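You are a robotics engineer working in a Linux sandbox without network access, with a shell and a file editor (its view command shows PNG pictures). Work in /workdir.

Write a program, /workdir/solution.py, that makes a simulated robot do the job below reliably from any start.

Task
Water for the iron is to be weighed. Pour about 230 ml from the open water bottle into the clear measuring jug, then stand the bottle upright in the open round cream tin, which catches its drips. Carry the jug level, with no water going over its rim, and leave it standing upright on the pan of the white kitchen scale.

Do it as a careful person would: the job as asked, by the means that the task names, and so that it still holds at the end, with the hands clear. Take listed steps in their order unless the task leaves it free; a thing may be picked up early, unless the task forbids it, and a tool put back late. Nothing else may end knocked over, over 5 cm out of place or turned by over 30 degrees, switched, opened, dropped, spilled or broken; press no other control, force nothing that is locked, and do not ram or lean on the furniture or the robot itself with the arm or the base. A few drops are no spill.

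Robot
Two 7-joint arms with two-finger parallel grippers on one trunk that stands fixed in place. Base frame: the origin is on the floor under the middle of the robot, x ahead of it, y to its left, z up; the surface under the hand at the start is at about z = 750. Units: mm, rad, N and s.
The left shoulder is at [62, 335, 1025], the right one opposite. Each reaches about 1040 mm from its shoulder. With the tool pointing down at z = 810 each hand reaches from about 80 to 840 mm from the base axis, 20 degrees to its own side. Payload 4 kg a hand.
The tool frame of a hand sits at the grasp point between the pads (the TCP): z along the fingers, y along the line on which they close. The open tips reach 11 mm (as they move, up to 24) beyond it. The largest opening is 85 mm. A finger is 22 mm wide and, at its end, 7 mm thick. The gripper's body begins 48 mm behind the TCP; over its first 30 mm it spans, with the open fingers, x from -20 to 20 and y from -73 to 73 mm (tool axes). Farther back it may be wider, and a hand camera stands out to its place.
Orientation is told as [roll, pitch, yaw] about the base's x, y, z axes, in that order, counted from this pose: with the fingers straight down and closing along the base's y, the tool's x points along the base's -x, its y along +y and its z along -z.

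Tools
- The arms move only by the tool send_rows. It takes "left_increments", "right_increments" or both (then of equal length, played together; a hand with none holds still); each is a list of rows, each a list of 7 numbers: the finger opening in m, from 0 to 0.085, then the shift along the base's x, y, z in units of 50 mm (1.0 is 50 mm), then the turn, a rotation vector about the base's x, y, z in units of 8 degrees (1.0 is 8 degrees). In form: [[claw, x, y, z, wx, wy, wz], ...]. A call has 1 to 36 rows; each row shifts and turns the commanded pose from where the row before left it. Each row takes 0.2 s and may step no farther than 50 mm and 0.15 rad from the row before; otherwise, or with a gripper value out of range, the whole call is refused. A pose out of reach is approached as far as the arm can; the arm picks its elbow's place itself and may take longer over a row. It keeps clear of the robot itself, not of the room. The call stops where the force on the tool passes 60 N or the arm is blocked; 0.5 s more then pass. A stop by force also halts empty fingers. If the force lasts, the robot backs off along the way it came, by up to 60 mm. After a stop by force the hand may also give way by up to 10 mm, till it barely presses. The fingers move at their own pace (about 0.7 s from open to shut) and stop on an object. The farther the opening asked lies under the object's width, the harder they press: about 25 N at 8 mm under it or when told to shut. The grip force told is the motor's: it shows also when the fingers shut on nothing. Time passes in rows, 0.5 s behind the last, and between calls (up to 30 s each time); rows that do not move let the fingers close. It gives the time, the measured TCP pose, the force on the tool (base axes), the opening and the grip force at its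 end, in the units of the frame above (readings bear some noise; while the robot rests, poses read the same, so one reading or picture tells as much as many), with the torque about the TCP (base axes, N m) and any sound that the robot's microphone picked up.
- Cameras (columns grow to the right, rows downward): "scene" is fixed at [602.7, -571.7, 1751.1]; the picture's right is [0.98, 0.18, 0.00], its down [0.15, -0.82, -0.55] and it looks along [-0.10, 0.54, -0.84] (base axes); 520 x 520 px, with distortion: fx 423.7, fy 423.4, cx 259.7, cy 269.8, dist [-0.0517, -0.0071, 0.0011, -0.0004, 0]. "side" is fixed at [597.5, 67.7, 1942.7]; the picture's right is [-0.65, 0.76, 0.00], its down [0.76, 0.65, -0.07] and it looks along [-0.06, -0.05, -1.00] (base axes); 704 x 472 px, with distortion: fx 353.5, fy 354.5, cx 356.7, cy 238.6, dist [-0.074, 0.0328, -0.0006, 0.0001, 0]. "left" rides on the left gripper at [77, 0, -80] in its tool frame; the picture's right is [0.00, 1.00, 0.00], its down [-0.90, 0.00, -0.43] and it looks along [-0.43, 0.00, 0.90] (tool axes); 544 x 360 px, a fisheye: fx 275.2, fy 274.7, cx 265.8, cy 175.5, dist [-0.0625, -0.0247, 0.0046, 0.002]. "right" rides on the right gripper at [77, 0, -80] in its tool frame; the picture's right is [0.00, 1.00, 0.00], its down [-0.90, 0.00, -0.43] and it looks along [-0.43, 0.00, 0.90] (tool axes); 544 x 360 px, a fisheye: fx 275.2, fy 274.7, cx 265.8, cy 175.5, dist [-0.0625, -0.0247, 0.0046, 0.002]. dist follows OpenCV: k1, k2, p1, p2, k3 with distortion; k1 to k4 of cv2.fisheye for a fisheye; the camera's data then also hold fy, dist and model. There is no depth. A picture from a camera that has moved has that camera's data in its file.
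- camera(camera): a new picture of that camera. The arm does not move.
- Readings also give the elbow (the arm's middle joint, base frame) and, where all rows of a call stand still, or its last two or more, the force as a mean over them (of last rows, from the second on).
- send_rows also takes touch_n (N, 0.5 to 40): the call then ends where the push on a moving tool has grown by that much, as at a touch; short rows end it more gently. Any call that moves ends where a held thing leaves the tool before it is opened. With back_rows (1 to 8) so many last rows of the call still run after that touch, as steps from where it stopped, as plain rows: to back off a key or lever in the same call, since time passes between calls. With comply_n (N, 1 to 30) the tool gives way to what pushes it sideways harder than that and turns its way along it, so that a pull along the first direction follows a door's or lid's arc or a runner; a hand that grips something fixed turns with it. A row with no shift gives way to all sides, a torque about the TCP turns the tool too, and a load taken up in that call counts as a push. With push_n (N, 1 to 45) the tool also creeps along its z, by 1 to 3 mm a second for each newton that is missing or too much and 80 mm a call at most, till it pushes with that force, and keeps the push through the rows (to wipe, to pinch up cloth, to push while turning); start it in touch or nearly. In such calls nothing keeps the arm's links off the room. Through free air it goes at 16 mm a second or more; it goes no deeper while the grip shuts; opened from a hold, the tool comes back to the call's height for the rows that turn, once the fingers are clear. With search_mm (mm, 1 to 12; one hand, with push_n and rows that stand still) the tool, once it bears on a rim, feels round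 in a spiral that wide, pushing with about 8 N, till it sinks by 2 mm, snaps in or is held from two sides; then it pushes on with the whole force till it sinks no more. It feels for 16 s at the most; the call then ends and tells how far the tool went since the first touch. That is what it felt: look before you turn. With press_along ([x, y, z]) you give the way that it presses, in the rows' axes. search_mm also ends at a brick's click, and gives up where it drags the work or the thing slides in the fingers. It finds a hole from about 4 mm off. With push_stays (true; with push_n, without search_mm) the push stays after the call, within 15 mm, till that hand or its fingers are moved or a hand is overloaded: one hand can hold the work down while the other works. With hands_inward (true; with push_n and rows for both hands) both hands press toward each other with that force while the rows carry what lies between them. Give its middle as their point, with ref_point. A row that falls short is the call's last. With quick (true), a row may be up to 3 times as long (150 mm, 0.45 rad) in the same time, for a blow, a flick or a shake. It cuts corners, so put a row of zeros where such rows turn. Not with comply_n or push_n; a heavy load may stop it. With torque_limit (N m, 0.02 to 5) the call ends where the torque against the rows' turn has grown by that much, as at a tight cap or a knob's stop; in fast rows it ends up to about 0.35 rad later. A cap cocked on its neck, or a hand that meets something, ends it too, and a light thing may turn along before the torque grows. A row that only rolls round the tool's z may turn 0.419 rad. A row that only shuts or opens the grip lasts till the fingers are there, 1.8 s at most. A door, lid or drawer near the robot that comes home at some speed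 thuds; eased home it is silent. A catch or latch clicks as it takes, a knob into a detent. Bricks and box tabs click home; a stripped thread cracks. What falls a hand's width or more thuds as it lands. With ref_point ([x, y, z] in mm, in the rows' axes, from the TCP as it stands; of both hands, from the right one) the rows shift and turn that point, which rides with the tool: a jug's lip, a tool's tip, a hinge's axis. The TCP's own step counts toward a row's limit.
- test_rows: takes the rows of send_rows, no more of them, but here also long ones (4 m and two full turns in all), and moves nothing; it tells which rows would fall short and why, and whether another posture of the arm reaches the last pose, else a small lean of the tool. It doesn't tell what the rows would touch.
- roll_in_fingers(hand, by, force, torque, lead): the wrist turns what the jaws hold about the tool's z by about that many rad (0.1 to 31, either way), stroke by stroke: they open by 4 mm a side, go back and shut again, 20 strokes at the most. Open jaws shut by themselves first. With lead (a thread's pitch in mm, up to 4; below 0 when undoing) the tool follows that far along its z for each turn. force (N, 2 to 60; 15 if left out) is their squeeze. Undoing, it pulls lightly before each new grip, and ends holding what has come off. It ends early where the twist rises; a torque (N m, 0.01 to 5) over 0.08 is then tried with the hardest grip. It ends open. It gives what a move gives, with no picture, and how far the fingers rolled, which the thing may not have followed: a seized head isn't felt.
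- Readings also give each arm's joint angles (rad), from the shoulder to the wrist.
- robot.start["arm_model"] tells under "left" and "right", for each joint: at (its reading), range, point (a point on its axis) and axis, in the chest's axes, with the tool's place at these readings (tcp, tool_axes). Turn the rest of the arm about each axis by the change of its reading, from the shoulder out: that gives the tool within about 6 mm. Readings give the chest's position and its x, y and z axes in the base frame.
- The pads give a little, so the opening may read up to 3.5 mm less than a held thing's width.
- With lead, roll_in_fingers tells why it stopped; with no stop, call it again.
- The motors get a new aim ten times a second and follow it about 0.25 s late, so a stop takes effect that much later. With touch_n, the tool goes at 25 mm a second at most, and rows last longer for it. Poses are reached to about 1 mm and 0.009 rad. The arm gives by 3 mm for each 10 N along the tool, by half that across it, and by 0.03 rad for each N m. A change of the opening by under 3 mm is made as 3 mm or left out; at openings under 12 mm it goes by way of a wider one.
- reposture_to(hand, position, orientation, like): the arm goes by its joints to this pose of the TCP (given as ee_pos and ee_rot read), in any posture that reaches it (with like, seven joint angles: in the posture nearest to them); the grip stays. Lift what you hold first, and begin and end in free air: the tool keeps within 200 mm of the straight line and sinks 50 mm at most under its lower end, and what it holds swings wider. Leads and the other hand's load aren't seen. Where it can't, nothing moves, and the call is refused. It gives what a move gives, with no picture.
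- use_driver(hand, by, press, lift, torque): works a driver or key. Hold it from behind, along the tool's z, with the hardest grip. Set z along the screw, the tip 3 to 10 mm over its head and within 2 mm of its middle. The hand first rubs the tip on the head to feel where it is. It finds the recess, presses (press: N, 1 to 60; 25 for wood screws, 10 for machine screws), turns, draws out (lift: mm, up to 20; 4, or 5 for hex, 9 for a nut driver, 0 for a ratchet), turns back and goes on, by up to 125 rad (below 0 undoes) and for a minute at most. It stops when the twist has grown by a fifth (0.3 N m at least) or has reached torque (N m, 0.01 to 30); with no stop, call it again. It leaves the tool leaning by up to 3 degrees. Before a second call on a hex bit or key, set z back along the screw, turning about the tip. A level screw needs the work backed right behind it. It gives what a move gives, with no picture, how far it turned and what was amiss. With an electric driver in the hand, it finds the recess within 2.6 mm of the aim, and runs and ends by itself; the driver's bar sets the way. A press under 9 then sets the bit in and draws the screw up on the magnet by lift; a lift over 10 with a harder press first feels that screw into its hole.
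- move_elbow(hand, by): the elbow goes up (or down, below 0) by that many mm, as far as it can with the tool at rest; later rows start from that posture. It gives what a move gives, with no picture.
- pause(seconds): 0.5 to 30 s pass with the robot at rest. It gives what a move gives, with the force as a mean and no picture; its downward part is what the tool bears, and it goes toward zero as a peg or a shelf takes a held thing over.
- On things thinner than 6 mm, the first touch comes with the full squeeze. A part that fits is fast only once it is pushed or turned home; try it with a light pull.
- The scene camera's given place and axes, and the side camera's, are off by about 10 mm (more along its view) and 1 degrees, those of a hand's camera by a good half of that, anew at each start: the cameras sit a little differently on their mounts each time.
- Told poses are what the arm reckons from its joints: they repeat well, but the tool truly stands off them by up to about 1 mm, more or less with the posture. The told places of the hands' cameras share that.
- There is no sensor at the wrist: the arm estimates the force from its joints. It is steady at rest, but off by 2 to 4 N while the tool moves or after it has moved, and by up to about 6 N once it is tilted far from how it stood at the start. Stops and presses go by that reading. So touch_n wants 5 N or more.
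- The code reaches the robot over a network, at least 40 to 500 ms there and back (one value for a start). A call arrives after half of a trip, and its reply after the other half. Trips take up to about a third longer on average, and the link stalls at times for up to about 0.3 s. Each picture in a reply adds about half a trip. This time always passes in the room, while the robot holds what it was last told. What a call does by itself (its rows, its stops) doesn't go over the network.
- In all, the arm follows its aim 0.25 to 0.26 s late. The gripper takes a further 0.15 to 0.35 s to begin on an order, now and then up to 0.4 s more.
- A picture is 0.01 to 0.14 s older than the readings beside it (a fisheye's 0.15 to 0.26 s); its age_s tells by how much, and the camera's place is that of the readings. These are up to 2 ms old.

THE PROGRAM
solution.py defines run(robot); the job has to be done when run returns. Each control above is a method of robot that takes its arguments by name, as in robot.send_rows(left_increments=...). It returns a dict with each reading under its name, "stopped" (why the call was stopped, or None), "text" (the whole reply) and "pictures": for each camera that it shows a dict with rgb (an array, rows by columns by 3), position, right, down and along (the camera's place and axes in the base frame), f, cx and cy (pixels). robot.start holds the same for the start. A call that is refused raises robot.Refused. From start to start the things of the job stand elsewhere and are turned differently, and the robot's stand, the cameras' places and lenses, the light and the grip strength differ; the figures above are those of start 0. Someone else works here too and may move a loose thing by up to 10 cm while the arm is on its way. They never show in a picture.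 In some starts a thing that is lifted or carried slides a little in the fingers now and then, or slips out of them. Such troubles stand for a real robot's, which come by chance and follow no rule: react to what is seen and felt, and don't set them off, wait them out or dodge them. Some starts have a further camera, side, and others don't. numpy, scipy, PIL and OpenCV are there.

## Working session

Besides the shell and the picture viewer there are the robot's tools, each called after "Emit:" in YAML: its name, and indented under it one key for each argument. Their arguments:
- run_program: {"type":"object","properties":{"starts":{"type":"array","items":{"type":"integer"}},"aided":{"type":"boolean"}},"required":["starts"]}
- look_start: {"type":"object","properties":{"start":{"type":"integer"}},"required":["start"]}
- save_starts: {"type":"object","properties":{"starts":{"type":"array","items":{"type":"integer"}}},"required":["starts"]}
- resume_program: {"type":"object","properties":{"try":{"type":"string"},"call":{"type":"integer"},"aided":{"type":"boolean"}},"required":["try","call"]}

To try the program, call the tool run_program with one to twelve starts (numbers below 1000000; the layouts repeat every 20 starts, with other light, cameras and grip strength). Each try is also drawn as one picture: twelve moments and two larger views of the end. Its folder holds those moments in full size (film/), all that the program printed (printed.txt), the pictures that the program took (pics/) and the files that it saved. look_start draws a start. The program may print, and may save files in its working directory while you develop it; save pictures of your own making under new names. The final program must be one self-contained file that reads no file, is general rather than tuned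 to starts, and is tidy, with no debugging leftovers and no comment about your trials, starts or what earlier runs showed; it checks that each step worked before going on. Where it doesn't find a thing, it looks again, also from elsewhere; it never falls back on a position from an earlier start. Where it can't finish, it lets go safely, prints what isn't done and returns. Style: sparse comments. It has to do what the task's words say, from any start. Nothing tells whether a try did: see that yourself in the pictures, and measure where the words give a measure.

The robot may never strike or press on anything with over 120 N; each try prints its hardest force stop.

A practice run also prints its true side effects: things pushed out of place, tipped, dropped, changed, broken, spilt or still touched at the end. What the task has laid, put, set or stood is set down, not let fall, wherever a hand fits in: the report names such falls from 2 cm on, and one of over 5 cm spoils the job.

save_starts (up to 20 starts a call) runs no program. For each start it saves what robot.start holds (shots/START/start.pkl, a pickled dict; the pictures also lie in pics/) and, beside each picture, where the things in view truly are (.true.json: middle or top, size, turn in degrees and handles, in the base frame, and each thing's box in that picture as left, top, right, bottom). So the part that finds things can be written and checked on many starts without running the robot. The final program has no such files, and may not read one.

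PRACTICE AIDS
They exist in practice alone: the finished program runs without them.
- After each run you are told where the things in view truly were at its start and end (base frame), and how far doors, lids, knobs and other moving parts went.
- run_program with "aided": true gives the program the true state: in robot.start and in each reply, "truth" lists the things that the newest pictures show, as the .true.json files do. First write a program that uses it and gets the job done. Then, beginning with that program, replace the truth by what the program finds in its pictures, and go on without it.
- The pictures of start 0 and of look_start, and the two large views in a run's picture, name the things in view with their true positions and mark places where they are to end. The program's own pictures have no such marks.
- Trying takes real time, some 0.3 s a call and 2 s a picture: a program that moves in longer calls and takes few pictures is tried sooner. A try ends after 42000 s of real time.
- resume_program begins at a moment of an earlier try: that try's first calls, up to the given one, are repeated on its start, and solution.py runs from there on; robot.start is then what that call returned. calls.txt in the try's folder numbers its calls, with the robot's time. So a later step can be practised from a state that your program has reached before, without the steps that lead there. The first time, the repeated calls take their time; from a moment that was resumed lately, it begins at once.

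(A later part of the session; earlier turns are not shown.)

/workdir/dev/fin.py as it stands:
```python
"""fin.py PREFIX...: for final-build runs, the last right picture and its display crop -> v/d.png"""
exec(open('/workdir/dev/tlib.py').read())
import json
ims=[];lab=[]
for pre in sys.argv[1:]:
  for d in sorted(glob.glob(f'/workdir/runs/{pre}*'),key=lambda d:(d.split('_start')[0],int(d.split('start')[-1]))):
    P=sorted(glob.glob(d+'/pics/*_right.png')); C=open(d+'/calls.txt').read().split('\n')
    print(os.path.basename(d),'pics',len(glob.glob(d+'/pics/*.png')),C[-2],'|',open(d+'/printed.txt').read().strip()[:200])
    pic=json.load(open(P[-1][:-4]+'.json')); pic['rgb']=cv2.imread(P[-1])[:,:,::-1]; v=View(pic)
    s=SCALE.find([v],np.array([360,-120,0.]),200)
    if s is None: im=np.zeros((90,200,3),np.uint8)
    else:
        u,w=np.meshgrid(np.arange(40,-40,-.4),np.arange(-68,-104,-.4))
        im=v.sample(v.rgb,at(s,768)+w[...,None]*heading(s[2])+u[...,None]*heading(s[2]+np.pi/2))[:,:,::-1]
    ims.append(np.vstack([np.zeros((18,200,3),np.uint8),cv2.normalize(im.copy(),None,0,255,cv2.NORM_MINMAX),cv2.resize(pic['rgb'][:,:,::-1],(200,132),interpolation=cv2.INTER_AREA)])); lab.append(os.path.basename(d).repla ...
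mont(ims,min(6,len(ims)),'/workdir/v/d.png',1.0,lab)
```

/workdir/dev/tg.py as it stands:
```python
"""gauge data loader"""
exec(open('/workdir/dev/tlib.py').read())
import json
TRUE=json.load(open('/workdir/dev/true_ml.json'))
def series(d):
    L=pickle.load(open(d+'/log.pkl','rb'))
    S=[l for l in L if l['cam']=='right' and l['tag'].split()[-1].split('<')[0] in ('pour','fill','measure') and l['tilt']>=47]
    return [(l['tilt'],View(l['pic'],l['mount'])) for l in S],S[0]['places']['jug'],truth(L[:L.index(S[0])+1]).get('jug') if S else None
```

Emit:
run_program:
  starts: [700,721,742,764,785,807,828,849,875,896,918,931]

```text
start 700: the program ran to its end; ended at 248 s after 125 calls; force stops 0; side effects: none; picture: runs/033_start700/film.png
truly, at the start (base frame, mm): water bottle middle [627.0, 121.0, 856.0], turned -45.0 degrees; measuring jug middle [437.0, 125.0, 822.0], turned 94.0 degrees; button tin top [920.0, 148.0, 754.0], turned 33.0 degrees; kitchen scale pan top [378.0, -170.0, 768.0], turned -90.0 degrees; kitchen scale middle [360.0, -170.0, 759.0], turned -90.0 degrees; kitchen scale tare button middle [274.0, -225.0, 769.0], slid to -0.0 (shut 0.0, open 2.0); top dotted square middle [616.0, -143.0, 755.0], its own corners [[478.0, -56.0, 754.0], [510.0, -257.0, 755.0], [750.0, -232.0, 755.0], [729.0, -25.0, 753.0]], 100% lying open; dotted square middle [617.0, -145.0, 754.0], its own corners [[480.0, -57.0, 753.0], [510.0, -261.0, 754.0], [751.0, -237.0, 754.0], [728.0, -26.0, 752.0]], 100% lying open; dotted square middle [615.0, -137.0, 753.0], its own corners [[494.0, -35.0, 752.0], [513.0, -263.0, 754.0], [750.0, -238.0, 753.0], [703.0, -14.0, 752.0]], 100% lying open; dotted square middle [617.0, -147.0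, 753.0], its own corners [[479.0, -55.0, 751.0], [510.0, -267.0, 753.0], [752.0, -241.0, 753.0], [728.0, -25.0, 751.0]], 100% lying open; dotted square middle [615.0, -138.0, 752.0], its own corners [[494.0, -34.0, 751.0], [517.0, -269.0, 752.0], [753.0, -238.0, 752.0], [698.0, -11.0, 751.0]], 100% lying open; dotted square middle [616.0, -148.0, 752.0], its own corners [[479.0, -57.0, 751.0], [508.0, -271.0, 752.0], [748.0, -240.0, 751.0], [727.0, -26.0, 751.0]], 100% lying open; dotted square middle [615.0, -134.0, 751.0], its own corners [[493.0, -30.0, 750.0], [516.0, -265.0, 751.0], [752.0, -233.0, 751.0], [701.0, -8.0, 750.0]], 100% lying open; dotted square middle [616.0, -147.0, 750.0], its own corners [[481.0, -54.0, 750.0], [506.0, -269.0, 750.0], [751.0, -242.0, 750.0], [726.0, -24.0, 750.0]], 100% lying open
truly, at the end (base frame, mm): water bottle middle [911.0, 147.0, 860.0], turned 32.0 degrees; measuring jug middle [375.0, -158.0, 840.0], turned 94.0 degrees; button tin top [920.0, 148.0, 754.0], turned 33.0 degrees; kitchen scale pan top [378.0, -170.0, 768.0], turned -90.0 degrees; kitchen scale tare button middle [274.0, -225.0, 769.0], slid to -0.0 (shut 0.0, open 2.0); kitchen scale middle [360.0, -170.0, 759.0], turned -90.0 degrees
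truly, parts that move: kitchen scale tare button slides from 0 (shut) to 2 (open) mm: -0 at the start, -0 to -0 on the way, -0 at the end; iron filler flap turns from 0 (shut) to 100 (open) degrees: -0 at the start, -0 to -0 on the way, -0 at the end
Done, with about 236 ml in the jug.

start 721: the program ran to its end; ended at 255 s after 127 calls; force stops 0; side effects: none; picture: runs/033_start721/film.png
truly, at the start (base frame, mm): water bottle middle [439.0, 43.0, 856.0], turned 2.0 degrees; measuring jug middle [273.0, 175.0, 822.0], turned 102.0 degrees; button tin top [818.0, 129.0, 754.0], turned 180.0 degrees; kitchen scale pan top [328.0, -170.0, 768.0], turned -90.0 degrees; kitchen scale middle [310.0, -170.0, 759.0], turned -90.0 degrees; kitchen scale tare button middle [224.0, -225.0, 769.0], slid to -0.0 (shut 0.0, open 2.0)
truly, at the end (base frame, mm): water bottle middle [797.0, 137.0, 860.0], turned 89.0 degrees; measuring jug middle [325.0, -155.0, 840.0], turned 102.0 degrees; button tin top [818.0, 129.0, 754.0], turned 180.0 degrees; kitchen scale pan top [328.0, -170.0, 768.0], turned -90.0 degrees; kitchen scale middle [310.0, -170.0, 759.0], turned -90.0 degrees; kitchen scale tare button middle [224.0, -225.0, 769.0], slid to -0.0 (shut 0.0, open 2.0); top dotted square middle [566.0, -143.0, 755.0], its own corners [[428.0, -56.0, 754.0], [460.0, -257.0, 755.0], [700.0, -232.0, 755.0], [679.0, -25.0, 753.0]], 100% lying open; dotted square middle [565.0, -137.0, 753.0], its own corners [[444.0, -35.0, 752.0], [463.0, -263.0, 754.0], [700.0, -238.0, 753.0], [653.0, -14.0, 752.0]], 100% lying open; dotted square middle [567.0, -145.0, 754.0], its own corners [[430.0, -57.0, 753.0], [460.0, -261.0, 754.0], [701.0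, -237.0, 754.0], [678.0, -26.0, 752.0]], 100% lying open; dotted square middle [565.0, -138.0, 752.0], its own corners [[444.0, -34.0, 751.0], [467.0, -269.0, 752.0], [703.0, -238.0, 752.0], [648.0, -11.0, 751.0]], 100% lying open; dotted square middle [567.0, -147.0, 753.0], its own corners [[429.0, -55.0, 751.0], [460.0, -267.0, 753.0], [702.0, -241.0, 753.0], [678.0, -25.0, 751.0]], 100% lying open; dotted square middle [566.0, -148.0, 752.0], its own corners [[429.0, -57.0, 751.0], [458.0, -271.0, 752.0], [698.0, -240.0, 751.0], [677.0, -26.0, 751.0]], 100% lying open; dotted square middle [565.0, -134.0, 751.0], its own corners [[443.0, -30.0, 750.0], [466.0, -265.0, 751.0], [702.0, -233.0, 751.0], [651.0, -8.0, 750.0]], 100% lying open; dotted square middle [566.0, -147.0, 750.0], its own corners [[431.0, -54.0, 750.0], [456.0, -269.0, 750.0], [701.0, -242.0, 750.0], [676.0, -24.0, 750.0]], 100% lying open; lid middle [620.0, 200.0, 756.0], turned -90.0 degrees
truly, parts that move: kitchen scale tare button slides from 0 (shut) to 2 (open) mm: -0 at the start, -0 to -0 on the way, -0 at the end; iron steam knob turns from 0 (shut) to 90 (open) degrees: 0 at the start, 0 to 0 on the way, 0 at the end; iron filler flap turns from 0 (shut) to 100 (open) degrees: -0 at the start, -0 to -0 on the way, -0 at the end
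Done, with about 229 ml in the jug.

start 742: the program ran to its end; ended at 213 s after 115 calls; force stops 0; side effects: none; picture: runs/033_start742/film.png
truly, at the start (base frame, mm): water bottle middle [577.0, 72.0, 856.0], turned 1.0 degrees; measuring jug middle [391.0, 78.0, 822.0], turned 175.0 degrees; button tin top [873.0, 121.0, 754.0], turned -175.0 degrees; kitchen scale pan top [328.0, -220.0, 768.0], turned -90.0 degrees
truly, at the end (base frame, mm): water bottle middle [873.0, 128.0, 860.0], turned 70.0 degrees; measuring jug middle [314.0, -218.0, 840.0], turned 172.0 degrees; button tin top [873.0, 121.0, 754.0], turned -175.0 degrees; kitchen scale pan top [328.0, -220.0, 768.0], turned -90.0 degrees; kitchen scale tare button middle [224.0, -275.0, 769.0], slid to -0.0 (shut 0.0, open 2.0); kitchen scale middle [310.0, -220.0, 759.0], turned -90.0 degrees; top dotted square middle [566.0, -193.0, 755.0], its own corners [[428.0, -106.0, 754.0], [460.0, -307.0, 755.0], [700.0, -282.0, 755.0], [679.0, -75.0, 753.0]], 100% lying open; dotted square middle [567.0, -195.0, 754.0], its own corners [[430.0, -107.0, 753.0], [460.0, -311.0, 754.0], [701.0, -287.0, 754.0], [678.0, -76.0, 752.0]], 100% lying open; dotted square middle [566.0, -198.0, 752.0], its own corners [[429.0, -107.0, 751.0], [458.0, -321.0, 752.0], [698.0, -290.0, 751.0], [677.0, -76.0, 751.0]], 100% lying open; dotted square middle [565.0, -187.0, 753.0], its own corners [[444.0, -85.0, 752.0], [463.0, -313.0, 754.0], [700.0, -288.0, 753.0], [653.0, -64.0, 752.0]], 100% lying open; dotted square middle [567.0, -197.0, 753.0], its own corners [[429.0, -105.0, 751.0], [460.0, -317.0, 753.0], [702.0, -291.0, 753.0], [678.0, -75.0, 751.0]], 100% lying open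; dotted square middle [565.0, -188.0, 752.0], its own corners [[444.0, -84.0, 751.0], [467.0, -319.0, 752.0], [703.0, -288.0, 752.0], [648.0, -61.0, 751.0]], 100% lying open; dotted square middle [566.0, -197.0, 750.0], its own corners [[431.0, -104.0, 750.0], [456.0, -319.0, 750.0], [701.0, -292.0, 750.0], [676.0, -74.0, 750.0]], 100% lying open; dotted square middle [565.0, -184.0, 751.0], its own corners [[443.0, -80.0, 750.0], [466.0, -315.0, 751.0], [702.0, -283.0, 751.0], [651.0, -58.0, 750.0]], 100% lying open; iron filler flap middle [436.0, -629.0, 840.0], turned to -0.0 degrees (shut 0.0, open 100.0)
truly, parts that move: kitchen scale tare button slides from 0 (shut) to 2 (open) mm: -0 at the start, -0 to -0 on the way, -0 at the end; iron steam knob turns from 0 (shut) to 90 (open) degrees: 0 at the start, 0 to 0 on the way, 0 at the end; iron filler flap turns from 0 (shut) to 100 (open) degrees: -0 at the start, -0 to -0 on the way, -0 at the end; iron spray button slides from 0 (shut) to 5 (open) mm: -0 at the start, -0 to -0 on the way, -0 at the end
Done, with about 236 ml in the jug.

start 764: the program ran to its end; ended at 233 s after 126 calls; force stops 0; side effects: none; picture: runs/033_start764/film.png
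truly, at the start (base frame, mm): water bottle middle [502.0, 124.0, 856.0], turned -170.0 degrees; measuring jug middle [306.0, 129.0, 822.0], turned 158.0 degrees; button tin top [912.0, 82.0, 754.0], turned -28.0 degrees; kitchen scale pan top [328.0, -220.0, 768.0], turned -90.0 degrees; kitchen scale middle [310.0, -220.0, 759.0], turned -90.0 degrees; kitchen scale tare button middle [224.0, -275.0, 769.0], slid to -0.0 (shut 0.0, open 2.0)
truly, at the end (base frame, mm): water bottle middle [907.0, 88.0, 860.0], turned -96.0 degrees; measuring jug middle [315.0, -216.0, 840.0], turned 156.0 degrees; button tin top [912.0, 82.0, 754.0], turned -28.0 degrees; kitchen scale pan top [328.0, -220.0, 768.0], turned -90.0 degrees; kitchen scale tare button middle [224.0, -275.0, 769.0], slid to -0.0 (shut 0.0, open 2.0); kitchen scale middle [310.0, -220.0, 759.0], turned -90.0 degrees
truly, parts that move: kitchen scale tare button slides from 0 (shut) to 2 (open) mm: -0 at the start, -0 to -0 on the way, -0 at the end; iron steam knob turns from 0 (shut) to 90 (open) degrees: 0 at the start, 0 to 0 on the way, 0 at the end; iron filler flap turns from 0 (shut) to 100 (open) degrees: -0 at the start, -0 to -0 on the way, -0 at the end; iron spray button slides from 0 (shut) to 5 (open) mm: -0 at the start, -0 to -0 on the way, -0 at the end
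Done, with about 234 ml in the jug.

start 785: the program ran to its end; ended at 219 s after 121 calls; force stops 0; side effects: none; picture: runs/033_start785/film.png
truly, at the start (base frame, mm): water bottle middle [751.0, 213.0, 856.0], turned 107.0 degrees; measuring jug middle [312.0, 199.0, 822.0], turned 6.0 degrees; button tin top [970.0, 159.0, 754.0], turned 102.0 degrees; kitchen scale pan top [328.0, -120.0, 768.0], turned -90.0 degrees; kitchen scale middle [310.0, -120.0, 759.0], turned -90.0 degrees
truly, at the end (base frame, mm): water bottle middle [958.0, 164.0, 860.0], turned -176.0 degrees; measuring jug middle [343.0, -122.0, 840.0], turned 4.0 degrees; button tin top [970.0, 159.0, 754.0], turned 102.0 degrees; kitchen scale pan top [328.0, -120.0, 768.0], turned -90.0 degrees; top dotted square middle [566.0, -93.0, 755.0], its own corners [[428.0, -6.0, 754.0], [460.0, -207.0, 755.0], [700.0, -182.0, 755.0], [679.0, 25.0, 753.0]], 100% lying open; dotted square middle [565.0, -87.0, 753.0], its own corners [[444.0, 15.0, 752.0], [463.0, -213.0, 754.0], [700.0, -188.0, 753.0], [653.0, 36.0, 752.0]], 100% lying open; dotted square middle [565.0, -84.0, 751.0], its own corners [[443.0, 20.0, 750.0], [466.0, -215.0, 751.0], [702.0, -183.0, 751.0], [651.0, 42.0, 750.0]], 100% lying open; dotted square middle [567.0, -95.0, 754.0], its own corners [[430.0, -7.0, 753.0], [460.0, -211.0, 754.0], [701.0, -187.0, 754.0], [678.0, 24.0, 752.0]], 100% lying open; dotted square middle [565.0, -88.0, 752.0], its own corners [[444.0, 16.0, 751.0], [467.0, -219.0, 752.0], [703.0, -188.0, 752.0], [648.0, 39.0, 751.0]], 100% lying open; dotted square middle [567.0, -97.0, 753.0], its own corners [[429.0, -5.0, 751.0], [460.0, -217.0, 753.0],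 [702.0, -191.0, 753.0], [678.0, 25.0, 751.0]], 100% lying open; dotted square middle [566.0, -98.0, 752.0], its own corners [[429.0, -7.0, 751.0], [458.0, -221.0, 752.0], [698.0, -190.0, 751.0], [677.0, 24.0, 751.0]], 100% lying open; dotted square middle [566.0, -97.0, 750.0], its own corners [[431.0, -4.0, 750.0], [456.0, -219.0, 750.0], [701.0, -192.0, 750.0], [676.0, 26.0, 750.0]], 100% lying open; kitchen scale middle [310.0, -120.0, 759.0], turned -90.0 degrees; kitchen scale tare button middle [224.0, -175.0, 769.0], slid to -0.0 (shut 0.0, open 2.0); lid middle [620.0, 250.0, 756.0], turned -90.0 degrees; iron filler flap middle [436.0, -529.0, 840.0], turned to -0.0 degrees (shut 0.0, open 100.0)
truly, parts that move: kitchen scale tare button slides from 0 (shut) to 2 (open) mm: -0 at the start, -0 to -0 on the way, -0 at the end; iron filler flap turns from 0 (shut) to 100 (open) degrees: -0 at the start, -0 to -0 on the way, -0 at the end; iron steam knob turns from 0 (shut) to 90 (open) degrees: 0 at the start, 0 to 0 on the way, 0 at the end; iron spray button slides from 0 (shut) to 5 (open) mm: -0 at the start, -0 to -0 on the way, -0 at the end
Done, with about 224 ml in the jug.

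start 807: the program ran to its end; ended at 220 s after 109 calls; force stops 0; side effects: none; picture: runs/033_start807/film.png
truly, at the start (base frame, mm): water bottle middle [549.0, 146.0, 856.0], turned 65.0 degrees; measuring jug middle [341.0, 67.0, 822.0], turned -83.0 degrees; button tin top [961.0, 106.0, 754.0], turned -1.0 degrees; kitchen scale pan top [328.0, -220.0, 768.0], turned -90.0 degrees; kitchen scale middle [310.0, -220.0, 759.0], turned -90.0 degrees; kitchen scale tare button middle [224.0, -275.0, 769.0], slid to -0.0 (shut 0.0, open 2.0); lid middle [620.0, 150.0, 756.0], turned -90.0 degrees
truly, at the end (base frame, mm): water bottle middle [953.0, 108.0, 860.0], turned 139.0 degrees; measuring jug middle [327.0, -235.0, 840.0], turned -85.0 degrees; button tin top [961.0, 106.0, 754.0], turned -1.0 degrees; kitchen scale pan top [328.0, -220.0, 768.0], turned -90.0 degrees; kitchen scale tare button middle [224.0, -275.0, 769.0], slid to -0.0 (shut 0.0, open 2.0); kitchen scale middle [310.0, -220.0, 759.0], turned -90.0 degrees
truly, parts that move: kitchen scale tare button slides from 0 (shut) to 2 (open) mm: -0 at the start, -0 to -0 on the way, -0 at the end; iron steam knob turns from 0 (shut) to 90 (open) degrees: 0 at the start, 0 to 0 on the way, 0 at the end; iron filler flap turns from 0 (shut) to 100 (open) degrees: -0 at the start, -0 to -0 on the way, -0 at the end; iron spray button slides from 0 (shut) to 5 (open) mm: -0 at the start, -0 to -0 on the way, -0 at the end
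Done, with about 230 ml in the jug.

start 828: the program ran to its end; ended at 196 s after 107 calls; force stops 0; side effects: none; picture: runs/033_start828/film.png
truly, at the start (base frame, mm): water bottle middle [644.0, 55.0, 856.0], turned 30.0 degrees; measuring jug middle [374.0, 54.0, 822.0], turned -168.0 degrees; button tin top [878.0, 134.0, 754.0], turned 122.0 degrees; kitchen scale pan top [378.0, -170.0, 768.0], turned -90.0 degrees; kitchen scale middle [360.0, -170.0, 759.0], turned -90.0 degrees; kitchen scale tare button middle [274.0, -225.0, 769.0], slid to -0.0 (shut 0.0, open 2.0)
truly, at the end (base frame, mm): water bottle middle [869.0, 134.0, 860.0], turned 104.0 degrees; measuring jug middle [362.0, -176.0, 840.0], turned -165.0 degrees; button tin top [878.0, 134.0, 754.0], turned 122.0 degrees; kitchen scale pan top [378.0, -170.0, 768.0], turned -90.0 degrees; kitchen scale middle [360.0, -170.0, 759.0], turned -90.0 degrees; kitchen scale tare button middle [274.0, -225.0, 769.0], slid to -0.0 (shut 0.0, open 2.0); top dotted square middle [616.0, -143.0, 755.0], its own corners [[478.0, -56.0, 754.0], [510.0, -257.0, 755.0], [750.0, -232.0, 755.0], [729.0, -25.0, 753.0]], 100% lying open; dotted square middle [617.0, -145.0, 754.0], its own corners [[480.0, -57.0, 753.0], [510.0, -261.0, 754.0], [751.0, -237.0, 754.0], [728.0, -26.0, 752.0]], 100% lying open; dotted square middle [616.0, -148.0, 752.0], its own corners [[479.0, -57.0, 751.0], [508.0, -271.0, 752.0], [748.0, -240.0, 751.0], [727.0, -26.0, 751.0]], 100% lying open; dotted square middle [615.0, -137.0, 753.0], its own corners [[494.0, -35.0, 752.0], [513.0, -263.0, 754.0], [750.0, -238.0, 753.0], [703.0, -14.0, 752.0]], 100% lying open; dotted square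 middle [617.0, -147.0, 753.0], its own corners [[479.0, -55.0, 751.0], [510.0, -267.0, 753.0], [752.0, -241.0, 753.0], [728.0, -25.0, 751.0]], 100% lying open; dotted square middle [615.0, -138.0, 752.0], its own corners [[494.0, -34.0, 751.0], [517.0, -269.0, 752.0], [753.0, -238.0, 752.0], [698.0, -11.0, 751.0]], 100% lying open; dotted square middle [616.0, -147.0, 750.0], its own corners [[481.0, -54.0, 750.0], [506.0, -269.0, 750.0], [751.0, -242.0, 750.0], [726.0, -24.0, 750.0]], 100% lying open; dotted square middle [615.0, -134.0, 751.0], its own corners [[493.0, -30.0, 750.0], [516.0, -265.0, 751.0], [752.0, -233.0, 751.0], [701.0, -8.0, 750.0]], 100% lying open; iron filler flap middle [486.0, -579.0, 840.0], turned to -0.0 degrees (shut 0.0, open 100.0); iron steam knob middle [464.0, -610.0, 867.0], turned to 0.0 degrees (shut 0.0, open 90.0)
truly, parts that move: kitchen scale tare button slides from 0 (shut) to 2 (open) mm: -0 at the start, -0 to -0 on the way, -0 at the end; iron filler flap turns from 0 (shut) to 100 (open) degrees: -0 at the start, -0 to -0 on the way, -0 at the end; iron steam knob turns from 0 (shut) to 90 (open) degrees: 0 at the start, 0 to 0 on the way, 0 at the end
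Done, with about 230 ml in the jug.

start 849: the program ran to its end; ended at 213 s after 109 calls; force stops 0; side effects: none; picture: runs/033_start849/film.png
truly, at the start (base frame, mm): water bottle middle [516.0, 217.0, 856.0], turned -24.0 degrees; measuring jug middle [283.0, 102.0, 822.0], turned 21.0 degrees; button tin top [971.0, 132.0, 754.0], turned 151.0 degrees; kitchen scale pan top [328.0, -170.0, 768.0], turned -90.0 degrees; kitchen scale middle [310.0, -170.0, 759.0], turned -90.0 degrees; kitchen scale tare button middle [224.0, -225.0, 769.0], slid to -0.0 (shut 0.0, open 2.0); top dotted square middle [566.0, -143.0, 755.0], its own corners [[428.0, -56.0, 754.0], [460.0, -257.0, 755.0], [700.0, -232.0, 755.0], [679.0, -25.0, 753.0]], 100% lying open; dotted square middle [565.0, -137.0, 753.0], its own corners [[444.0, -35.0, 752.0], [463.0, -263.0, 754.0], [700.0, -238.0, 753.0], [653.0, -14.0, 752.0]], 100% lying open; dotted square middle [567.0, -145.0, 754.0], its own corners [[430.0, -57.0, 753.0], [460.0, -261.0, 754.0], [701.0, -237.0, 754.0], [678.0, -26.0, 752.0]], 100% lying open; dotted square middle [565.0, -138.0, 752.0], its own corners [[444.0, -34.0, 751.0], [467.0, -269.0, 752.0], [703.0, -238.0, 752.0], [648.0, -11.0, 751.0]], 100% lying open; dotted square middle [565.0, -134.0, 751.0], its own corners [[443.0, -30.0, 750.0], [466.0, -265.0, 751.0], [702.0, -233.0, 751.0], [651.0, -8.0, 750.0]], 100% lying open; dotted square middle [567.0, -147.0, 753.0], its own corners [[429.0, -55.0, 751.0], [460.0, -267.0, 753.0], [702.0, -241.0, 753.0], [678.0, -25.0, 751.0]], 100% lying open; dotted square middle [566.0, -148.0, 752.0], its own corners [[429.0, -57.0, 751.0], [458.0, -271.0, 752.0], [698.0, -240.0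, 751.0], [677.0, -26.0, 751.0]], 100% lying open; dotted square middle [566.0, -147.0, 750.0], its own corners [[431.0, -54.0, 750.0], [456.0, -269.0, 750.0], [701.0, -242.0, 750.0], [676.0, -24.0, 750.0]], 100% lying open
truly, at the end (base frame, mm): water bottle middle [962.0, 138.0, 860.0], turned 61.0 degrees; measuring jug middle [341.0, -168.0, 840.0], turned 17.0 degrees; button tin top [971.0, 132.0, 754.0], turned 151.0 degrees; kitchen scale pan top [328.0, -170.0, 768.0], turned -90.0 degrees; kitchen scale middle [310.0, -170.0, 759.0], turned -90.0 degrees; kitchen scale tare button middle [224.0, -225.0, 769.0], slid to -0.0 (shut 0.0, open 2.0); top dotted square middle [566.0, -143.0, 755.0], its own corners [[428.0, -56.0, 754.0], [460.0, -257.0, 755.0], [700.0, -232.0, 755.0], [679.0, -25.0, 753.0]], 100% lying open; dotted square middle [567.0, -145.0, 754.0], its own corners [[430.0, -57.0, 753.0], [460.0, -261.0, 754.0], [701.0, -237.0, 754.0], [678.0, -26.0, 752.0]], 100% lying open; dotted square middle [566.0, -148.0, 752.0], its own corners [[429.0, -57.0, 751.0], [458.0, -271.0, 752.0], [698.0, -240.0, 751.0], [677.0, -26.0, 751.0]], 100% lying open; dotted square middle [565.0, -137.0, 753.0], its own corners [[444.0, -35.0, 752.0], [463.0, -263.0, 754.0], [700.0, -238.0, 753.0], [653.0, -14.0, 752.0]], 100% lying open; dotted square middle [567.0, -147.0, 753.0], its own corners [[429.0, -55.0, 751.0], [460.0, -267.0, 753.0], [702.0, -241.0, 753.0], [678.0, -25.0, 751.0]], 100% lying open; dotted square middle [565.0, -138.0, 752.0], its own corners [[444.0, -34.0, 751.0], [467.0, -269.0, 752.0], [703.0, -238.0, 752.0], [648.0, -11.0, 751.0]], 100% lying open; dotted square middle [566.0, -147.0, 750.0], its own corners [[431.0, -54.0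, 750.0], [456.0, -269.0, 750.0], [701.0, -242.0, 750.0], [676.0, -24.0, 750.0]], 100% lying open; dotted square middle [565.0, -134.0, 751.0], its own corners [[443.0, -30.0, 750.0], [466.0, -265.0, 751.0], [702.0, -233.0, 751.0], [651.0, -8.0, 750.0]], 100% lying open; lid middle [620.0, 200.0, 756.0], turned -90.0 degrees; iron filler flap middle [436.0, -579.0, 840.0], turned to -0.0 degrees (shut 0.0, open 100.0)
truly, parts that move: kitchen scale tare button slides from 0 (shut) to 2 (open) mm: -0 at the start, -0 to -0 on the way, -0 at the end; iron steam knob turns from 0 (shut) to 90 (open) degrees: 0 at the start, 0 to 0 on the way, 0 at the end; iron filler flap turns from 0 (shut) to 100 (open) degrees: -0 at the start, -0 to -0 on the way, -0 at the end; iron spray button slides from 0 (shut) to 5 (open) mm: -0 at the start, -0 to -0 on the way, -0 at the end
Done, with about 232 ml in the jug.

start 875: the program ran to its end; ended at 202 s after 109 calls; force stops 0; side effects: none; picture: runs/033_start875/film.png
truly, at the start (base frame, mm): water bottle middle [583.0, 162.0, 856.0], turned 77.0 degrees; measuring jug middle [330.0, 13.0, 822.0], turned 12.0 degrees; button tin top [891.0, 85.0, 754.0], turned -37.0 degrees; kitchen scale pan top [378.0, -220.0, 768.0], turned -90.0 degrees; lid middle [670.0, 150.0, 756.0], turned -90.0 degrees; kitchen scale middle [360.0, -220.0, 759.0], turned -90.0 degrees; kitchen scale tare button middle [274.0, -275.0, 769.0], slid to -0.0 (shut 0.0, open 2.0)
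truly, at the end (base frame, mm): water bottle middle [878.0, 89.0, 860.0], turned 148.0 degrees; measuring jug middle [392.0, -216.0, 840.0], turned 13.0 degrees; button tin top [891.0, 85.0, 754.0], turned -37.0 degrees; kitchen scale pan top [378.0, -220.0, 768.0], turned -90.0 degrees; kitchen scale middle [360.0, -220.0, 759.0], turned -90.0 degrees; kitchen scale tare button middle [274.0, -275.0, 769.0], slid to -0.0 (shut 0.0, open 2.0); top dotted square middle [616.0, -193.0, 755.0], its own corners [[478.0, -106.0, 754.0], [510.0, -307.0, 755.0], [750.0, -282.0, 755.0], [729.0, -75.0, 753.0]], 100% lying open; dotted square middle [617.0, -195.0, 754.0], its own corners [[480.0, -107.0, 753.0], [510.0, -311.0, 754.0], [751.0, -287.0, 754.0], [728.0, -76.0, 752.0]], 100% lying open; dotted square middle [616.0, -198.0, 752.0], its own corners [[479.0, -107.0, 751.0], [508.0, -321.0, 752.0], [748.0, -290.0, 751.0], [727.0, -76.0, 751.0]], 100% lying open; dotted square middle [615.0, -187.0, 753.0], its own corners [[494.0, -85.0, 752.0], [513.0, -313.0, 754.0], [750.0, -288.0, 753.0], [703.0, -64.0, 752.0]], 100% lying open; dotted square middle [617.0, -197.0, 753.0], its own corners [[479.0, -105.0, 751.0], [510.0, -317.0, 753.0], [752.0, -291.0, 753.0], [728.0, -75.0, 751.0]], 100% lying open; dotted square middle [615.0, -188.0, 752.0], its own corners [[494.0, -84.0, 751.0], [517.0, -319.0, 752.0], [753.0, -288.0, 752.0], [698.0, -61.0, 751.0]], 100% lying open; dotted square middle [616.0, -197.0, 750.0], its own corners [[481.0, -104.0, 750.0], [506.0, -319.0, 750.0], [751.0, -292.0, 750.0], [726.0, -74.0, 750.0]], 100% lying open; dotted square middle [615.0, -184.0, 751.0], its own corners [[493.0, -80.0, 750.0], [516.0, -315.0, 751.0], [752.0, -283.0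, 751.0], [701.0, -58.0, 750.0]], 100% lying open; iron filler flap middle [486.0, -629.0, 840.0], turned to -0.0 degrees (shut 0.0, open 100.0)
truly, parts that move: kitchen scale tare button slides from 0 (shut) to 2 (open) mm: -0 at the start, -0 to -0 on the way, -0 at the end; iron filler flap turns from 0 (shut) to 100 (open) degrees: -0 at the start, -0 to -0 on the way, -0 at the end; iron steam knob turns from 0 (shut) to 90 (open) degrees: 0 at the start, 0 to 0 on the way, 0 at the end
Done, with about 225 ml in the jug.

start 896: the program ran to its end; ended at 231 s after 108 calls; force stops 0; side effects: none; picture: runs/033_start896/film.png
truly, at the start (base frame, mm): water bottle middle [538.0, 184.0, 856.0], turned -62.0 degrees; measuring jug middle [367.0, 156.0, 822.0], turned 179.0 degrees; button tin top [981.0, 209.0, 754.0], turned 174.0 degrees; kitchen scale pan top [428.0, -120.0, 768.0], turned -90.0 degrees; kitchen scale middle [410.0, -120.0, 759.0], turned -90.0 degrees; kitchen scale tare button middle [324.0, -175.0, 769.0], slid to -0.0 (shut 0.0, open 2.0)
truly, at the end (base frame, mm): water bottle middle [970.0, 211.0, 860.0], turned 19.0 degrees; measuring jug middle [412.0, -124.0, 840.0], turned 177.0 degrees; button tin top [981.0, 209.0, 754.0], turned 174.0 degrees; kitchen scale pan top [428.0, -120.0, 768.0], turned -90.0 degrees; kitchen scale middle [410.0, -120.0, 759.0], turned -90.0 degrees; kitchen scale tare button middle [324.0, -175.0, 769.0], slid to -0.0 (shut 0.0, open 2.0); top dotted square middle [666.0, -93.0, 755.0], its own corners [[528.0, -6.0, 754.0], [560.0, -207.0, 755.0], [800.0, -182.0, 755.0], [779.0, 25.0, 753.0]], 100% lying open; dotted square middle [667.0, -95.0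, 754.0], its own corners [[530.0, -7.0, 753.0], [560.0, -211.0, 754.0], [801.0, -187.0, 754.0], [778.0, 24.0, 752.0]], 100% lying open; dotted square middle [666.0, -98.0, 752.0], its own corners [[529.0, -7.0, 751.0], [558.0, -221.0, 752.0], [798.0, -190.0, 751.0], [777.0, 24.0, 751.0]], 100% lying open; dotted square middle [665.0, -87.0, 753.0], its own corners [[544.0, 15.0, 752.0], [563.0, -213.0, 754.0], [800.0, -188.0, 753.0], [753.0, 36.0, 752.0]], 100% lying open; dotted square middle [667.0, -97.0, 753.0], its own corners [[529.0, -5.0, 751.0], [560.0, -217.0, 753.0], [802.0, -191.0, 753.0], [778.0, 25.0, 751.0]], 100% lying open; dotted square middle [665.0, -88.0, 752.0], its own corners [[544.0, 16.0, 751.0], [567.0, -219.0, 752.0], [803.0, -188.0, 752.0], [748.0, 39.0, 751.0]], 100% lying open; dotted square middle [666.0, -97.0, 750.0], its own corners [[531.0, -4.0, 750.0], [556.0, -219.0, 750.0], [801.0, -192.0, 750.0], [776.0, 26.0, 750.0]], 100% lying open; dotted square middle [665.0, -84.0, 751.0], its own corners [[543.0, 20.0, 750.0], [566.0, -215.0, 751.0], [802.0, -183.0, 751.0], [751.0, 42.0, 750.0]], 100% lying open; iron filler flap middle [536.0, -529.0, 840.0], turned to -0.0 degrees (shut 0.0, open 100.0); iron steam knob middle [514.0, -560.0, 867.0], turned to 0.0 degrees (shut 0.0, open 90.0)
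truly, parts that move: kitchen scale tare button slides from 0 (shut) to 2 (open) mm: -0 at the start, -0 to -0 on the way, -0 at the end; iron filler flap turns from 0 (shut) to 100 (open) degrees: -0 at the start, -0 to -0 on the way, -0 at the end; iron steam knob turns from 0 (shut) to 90 (open) degrees: 0 at the start, 0 to 0 on the way, 0 at the end; iron spray button slides from 0 (shut) to 5 (open) mm: -0 at the start, -0 to -0 on the way, -0 at the end; iron steam button slides from 0 (shut) to 5 (open) mm: -0 at the start, -0 to -0 on the way, -0 at the end
Done, with about 222 ml in the jug.

start 918: the program ran to its end; ended at 231 s after 127 calls; force stops 0; side effects: none; picture: runs/033_start918/film.png
truly, at the start (base frame, mm): water bottle middle [649.0, 169.0, 856.0], turned -84.0 degrees; measuring jug middle [401.0, 170.0, 822.0], turned 120.0 degrees; button tin top [970.0, 177.0, 754.0], turned 145.0 degrees; kitchen scale pan top [378.0, -120.0, 768.0], turned -90.0 degrees; kitchen scale middle [360.0, -120.0, 759.0], turned -90.0 degrees; kitchen scale tare button middle [274.0, -175.0, 769.0], slid to -0.0 (shut 0.0, open 2.0)
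truly, at the end (base frame, mm): water bottle middle [955.0, 177.0, 860.0], turned 1.0 degrees; measuring jug middle [369.0, -109.0, 840.0], turned 117.0 degrees; button tin top [970.0, 177.0, 754.0], turned 145.0 degrees; kitchen scale pan top [378.0, -120.0, 768.0], turned -90.0 degrees; kitchen scale tare button middle [274.0, -175.0, 769.0], slid to -0.0 (shut 0.0, open 2.0); kitchen scale middle [360.0, -120.0, 759.0], turned -90.0 degrees; lid middle [670.0, 250.0, 756.0], turned -90.0 degrees
truly, parts that move: kitchen scale tare button slides from 0 (shut) to 2 (open) mm: -0 at the start, -0 to -0 on the way, -0 at the end; iron filler flap turns from 0 (shut) to 100 (open) degrees: -0 at the start, -0 to -0 on the way, -0 at the end; iron steam knob turns from 0 (shut) to 90 (open) degrees: 0 at the start, 0 to 0 on the way, 0 at the end; iron spray button slides from 0 (shut) to 5 (open) mm: -0 at the start, -0 to -0 on the way, -0 at the end
Done, with about 221 ml in the jug.

start 931: the program ran to its end; ended at 253 s after 137 calls; force stops 0; side effects: none; picture: runs/033_start931/film.png
truly, at the start (base frame, mm): water bottle middle [547.0, 38.0, 856.0], turned 66.0 degrees; measuring jug middle [384.0, 135.0, 822.0], turned -127.0 degrees; button tin top [974.0, 132.0, 754.0], turned 111.0 degrees; kitchen scale pan top [378.0, -170.0, 768.0], turned -90.0 degrees; kitchen scale middle [360.0, -170.0, 759.0], turned -90.0 degrees; kitchen scale tare button middle [274.0, -225.0, 769.0], slid to -0.0 (shut 0.0, open 2.0)
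truly, at the end (base frame, mm): water bottle middle [958.0, 133.0, 860.0], turned 153.0 degrees; measuring jug middle [370.0, -182.0, 840.0], turned -125.0 degrees; button tin top [974.0, 132.0, 754.0], turned 111.0 degrees; kitchen scale pan top [378.0, -170.0, 768.0], turned -90.0 degrees; kitchen scale middle [360.0, -170.0, 759.0], turned -90.0 degrees; kitchen scale tare button middle [274.0, -225.0, 769.0], slid to -0.0 (shut 0.0, open 2.0)
truly, parts that move: kitchen scale tare button slides from 0 (shut) to 2 (open) mm: -0 at the start, -0 to -0 on the way, -0 at the end
Done, with about 237 ml in the jug.
```

```bash
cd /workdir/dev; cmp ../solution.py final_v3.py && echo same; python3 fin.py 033
```

```text
same
033_start700 pics 48 125 248.1 s send_rows | Done, with about 236 ml in the jug.
033_start721 pics 48 127 254.6 s send_rows | Done, with about 229 ml in the jug.
033_start742 pics 47 115 213.1 s send_rows | Done, with about 236 ml in the jug.
033_start764 pics 48 126 233.1 s send_rows | Done, with about 234 ml in the jug.
033_start785 pics 45 120 218.7 s send_rows | Done, with about 224 ml in the jug.
033_start807 pics 42 109 220.1 s send_rows | Done, with about 230 ml in the jug.
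033_start828 pics 42 107 196.0 s send_rows | Done, with about 230 ml in the jug.
033_start849 pics 42 109 213.2 s send_rows | Done, with about 232 ml in the jug.
033_start875 pics 42 109 201.5 s send_rows | Done, with about 225 ml in the jug.
033_start896 pics 42 108 230.4 s send_rows | Done, with about 222 ml in the jug.
033_start918 pics 48 127 231.2 s send_rows | Done, with about 221 ml in the jug.
033_start931 pics 53 137 253.1 s send_rows | Done, with about 237 ml in the jug.
```

View /workdir/v/d.png

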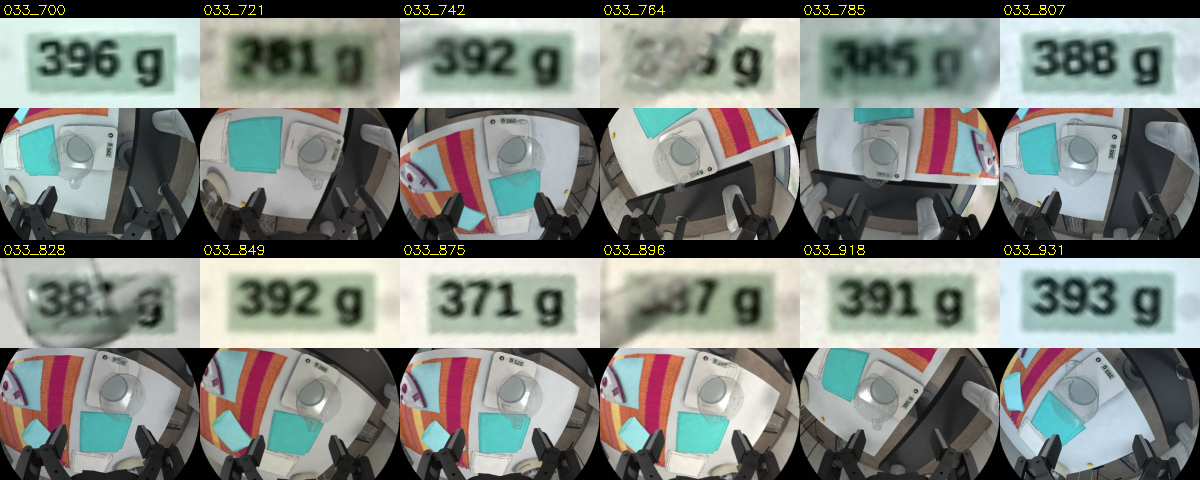

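View /workdir/runs/033_start764/film.png

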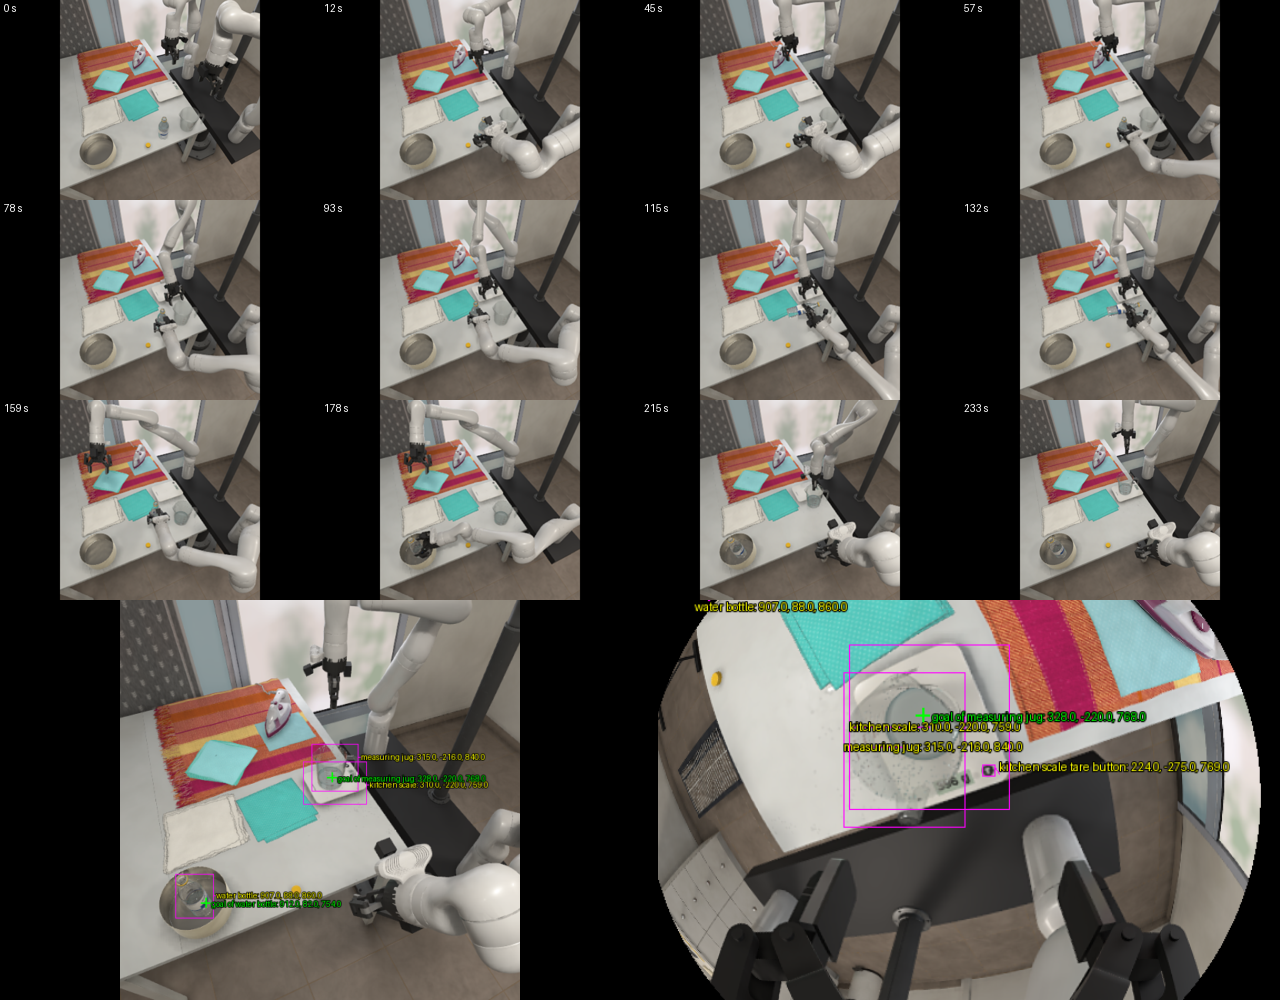

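```bash
cd /workdir/dev; cat flib.py; cat seq.py; ls /workdir/runs/033_start764/film /workdir/runs/033_start875/pics | head -120 | tr '\n' ' '; cat t9.py; cat true_ml.json
```

```text
exec(open('/workdir/dev/tlib.py').read())
import json
def pics(d):
    out=[]
    for f in sorted(glob.glob(f'/workdir/runs/{d}/pics/*.png'))[4:]:
        pic=json.load(open(f[:-4]+'.json')); pic['rgb']=np.ascontiguousarray(cv2.imread(f)[:,:,::-1]); out.append((f.split('_')[-1][:-4],pic))
    return out
CAM=np.array([[0,1,0],[-.9,0,-.43],[-.43,0,.9]]).T
u,_,v_=np.linalg.svd(CAM); CAM=u@v_
def tool(pic):
    v=View(pic); R=v.told_axes@CAM.T; return v.told_place-R@CAMERA_IN_TOOL,R
def mounts(d):
    f=f'/workdir/runs/{d}/mounts.pkl'
    if not os.path.exists(f): pickle.dump(calibrate([(h,View(p)) for h,p in pics(d)[:7]]),open(f,'wb'))
    return pickle.load(open(f,'rb'))
import sys,glob,re,itertools
for d in sys.argv[1:]:
    C=[l for l in open(d+'/calls.txt').read().split('\n') if l.strip()]
    def k(l):
        w=re.search(r'(send_rows|camera|test_rows|reposture_to|pause)',l); return w[1][0] if w else '?'
    print(d,' '.join(f'{a}{n if n>1 else ""}' for a,n in ((a,len(list(g))) for a,g in itertools.groupby(map(k,C)))))
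    print('  ',' '.join(p.split('_')[-1][0] for p in sorted(glob.glob(d+'/pics/*.png'))))
/workdir/runs/033_start764/film: 00_0s.png 01_12s.png 02_45s.png 03_57s.png 04_78s.png 05_93s.png 06_115s.png 07_132s.png 08_159s.png 09_178s.png 10_215s.png 11_233s.png  /workdir/runs/033_start875/pics: 000_left.json 000_left.png 000_right.json 000_right.png 000_scene.json 000_scene.png 000_side.json 000_side.png 002_right.json 002_right.png 004_left.json 004_left.png 008_left.json 008_left.png 011_left.json 011_left.png 015_right.json 015_right.png 018_right.json 018_right.png 022_right.json 022_right.png 028_left.json 028_left.png 030_left.json 030_left.png 037_left.json 037_left.png 039_left.json 039_left.png 042_right.json 042_right.png 048_left.json 048_left.png 051_left.json 051_left.png 052_right.json 052_right.png 054_right.json 054_right.png 055_left.json 055_left.png 060_right.json 060_right.png 061_left.json 061_left.png 065_right.json 065_right.png 066_left.json 066_left.png 070_right.json 070_right.png 071_left.json 071_left.png 075_right.json 075_right.png 077_right.json 077_right.png 080_right.json 080_right.png 082_right.json 082_right.png 087_right.json 087_right.png 088_left.json 088_left.png 093_left.json 093_left.png 094_right.json 094_right.png 102_left.json 102_left.png 103_right.json 103_right.png 110_right.json 110_right.png 113_right.json 113_right.png 115_right.json 115_right.png 124_right.json 124_right.png 130_right.json 130_right.png exec(open('tg.py').read())
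for d in sorted(glob.glob('../runs/0[0-9][0-9]_*')):
    n=os.path.basename(d)
    if n[:3]<'008' or not os.path.exists(d+'/notes.txt') or 'read' not in open(d+'/notes.txt').read() or (sys.argv[1:] and not n.startswith(tuple(sys.argv[1:]))): continue
    S,p,t=series(d); g=Gauge(S[0][1],p,True); o=''
    for tilt,v in S[1:]:
        r=g.read(v); o+=' %.1f:%.0f'%(tilt,r or -1)
    print(n,o,'parts',np.array(g.parts),'true',TRUE.get(n))
M=pickle.load(open('fix0.pkl','rb'))
if not sys.argv[1:]:
  for run,tags,tr in (('006','h4 h5 h6 b1 b2 i3 i4 pend',230),('004','p84 p86 p88 p88b pend',209)):
    L=pickle.load(open(f'../runs/{run}_start0/log.pkl','rb')); D={l['tag']:l for l in L if l['cam']=='right'}
    g=Gauge(View(D['p72']['pic'],M['right']),truth(L[:3])['jug'],True)
    print(run,['%.0f'%g.read(View(D[t]['pic'],M['right'])) for t in tags.split()],np.array(g.parts),tr)
{"010_start1": 233, "010_start3": 242, "012_start0": 236, "012_start2": 248, "012_start4": 245, "012_start5": 242, "012_start7": 235, "013_start8": 241, "013_start9": 230, "013_start10": 241, "013_start11": 248, "013_start12": 222, "014_start6": 241, "014_start13": 247, "014_start14": 240, "014_start15": 223, "014_start16": 226, "014_start17": 239, "014_start18": 231, "014_start19": 228}
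```

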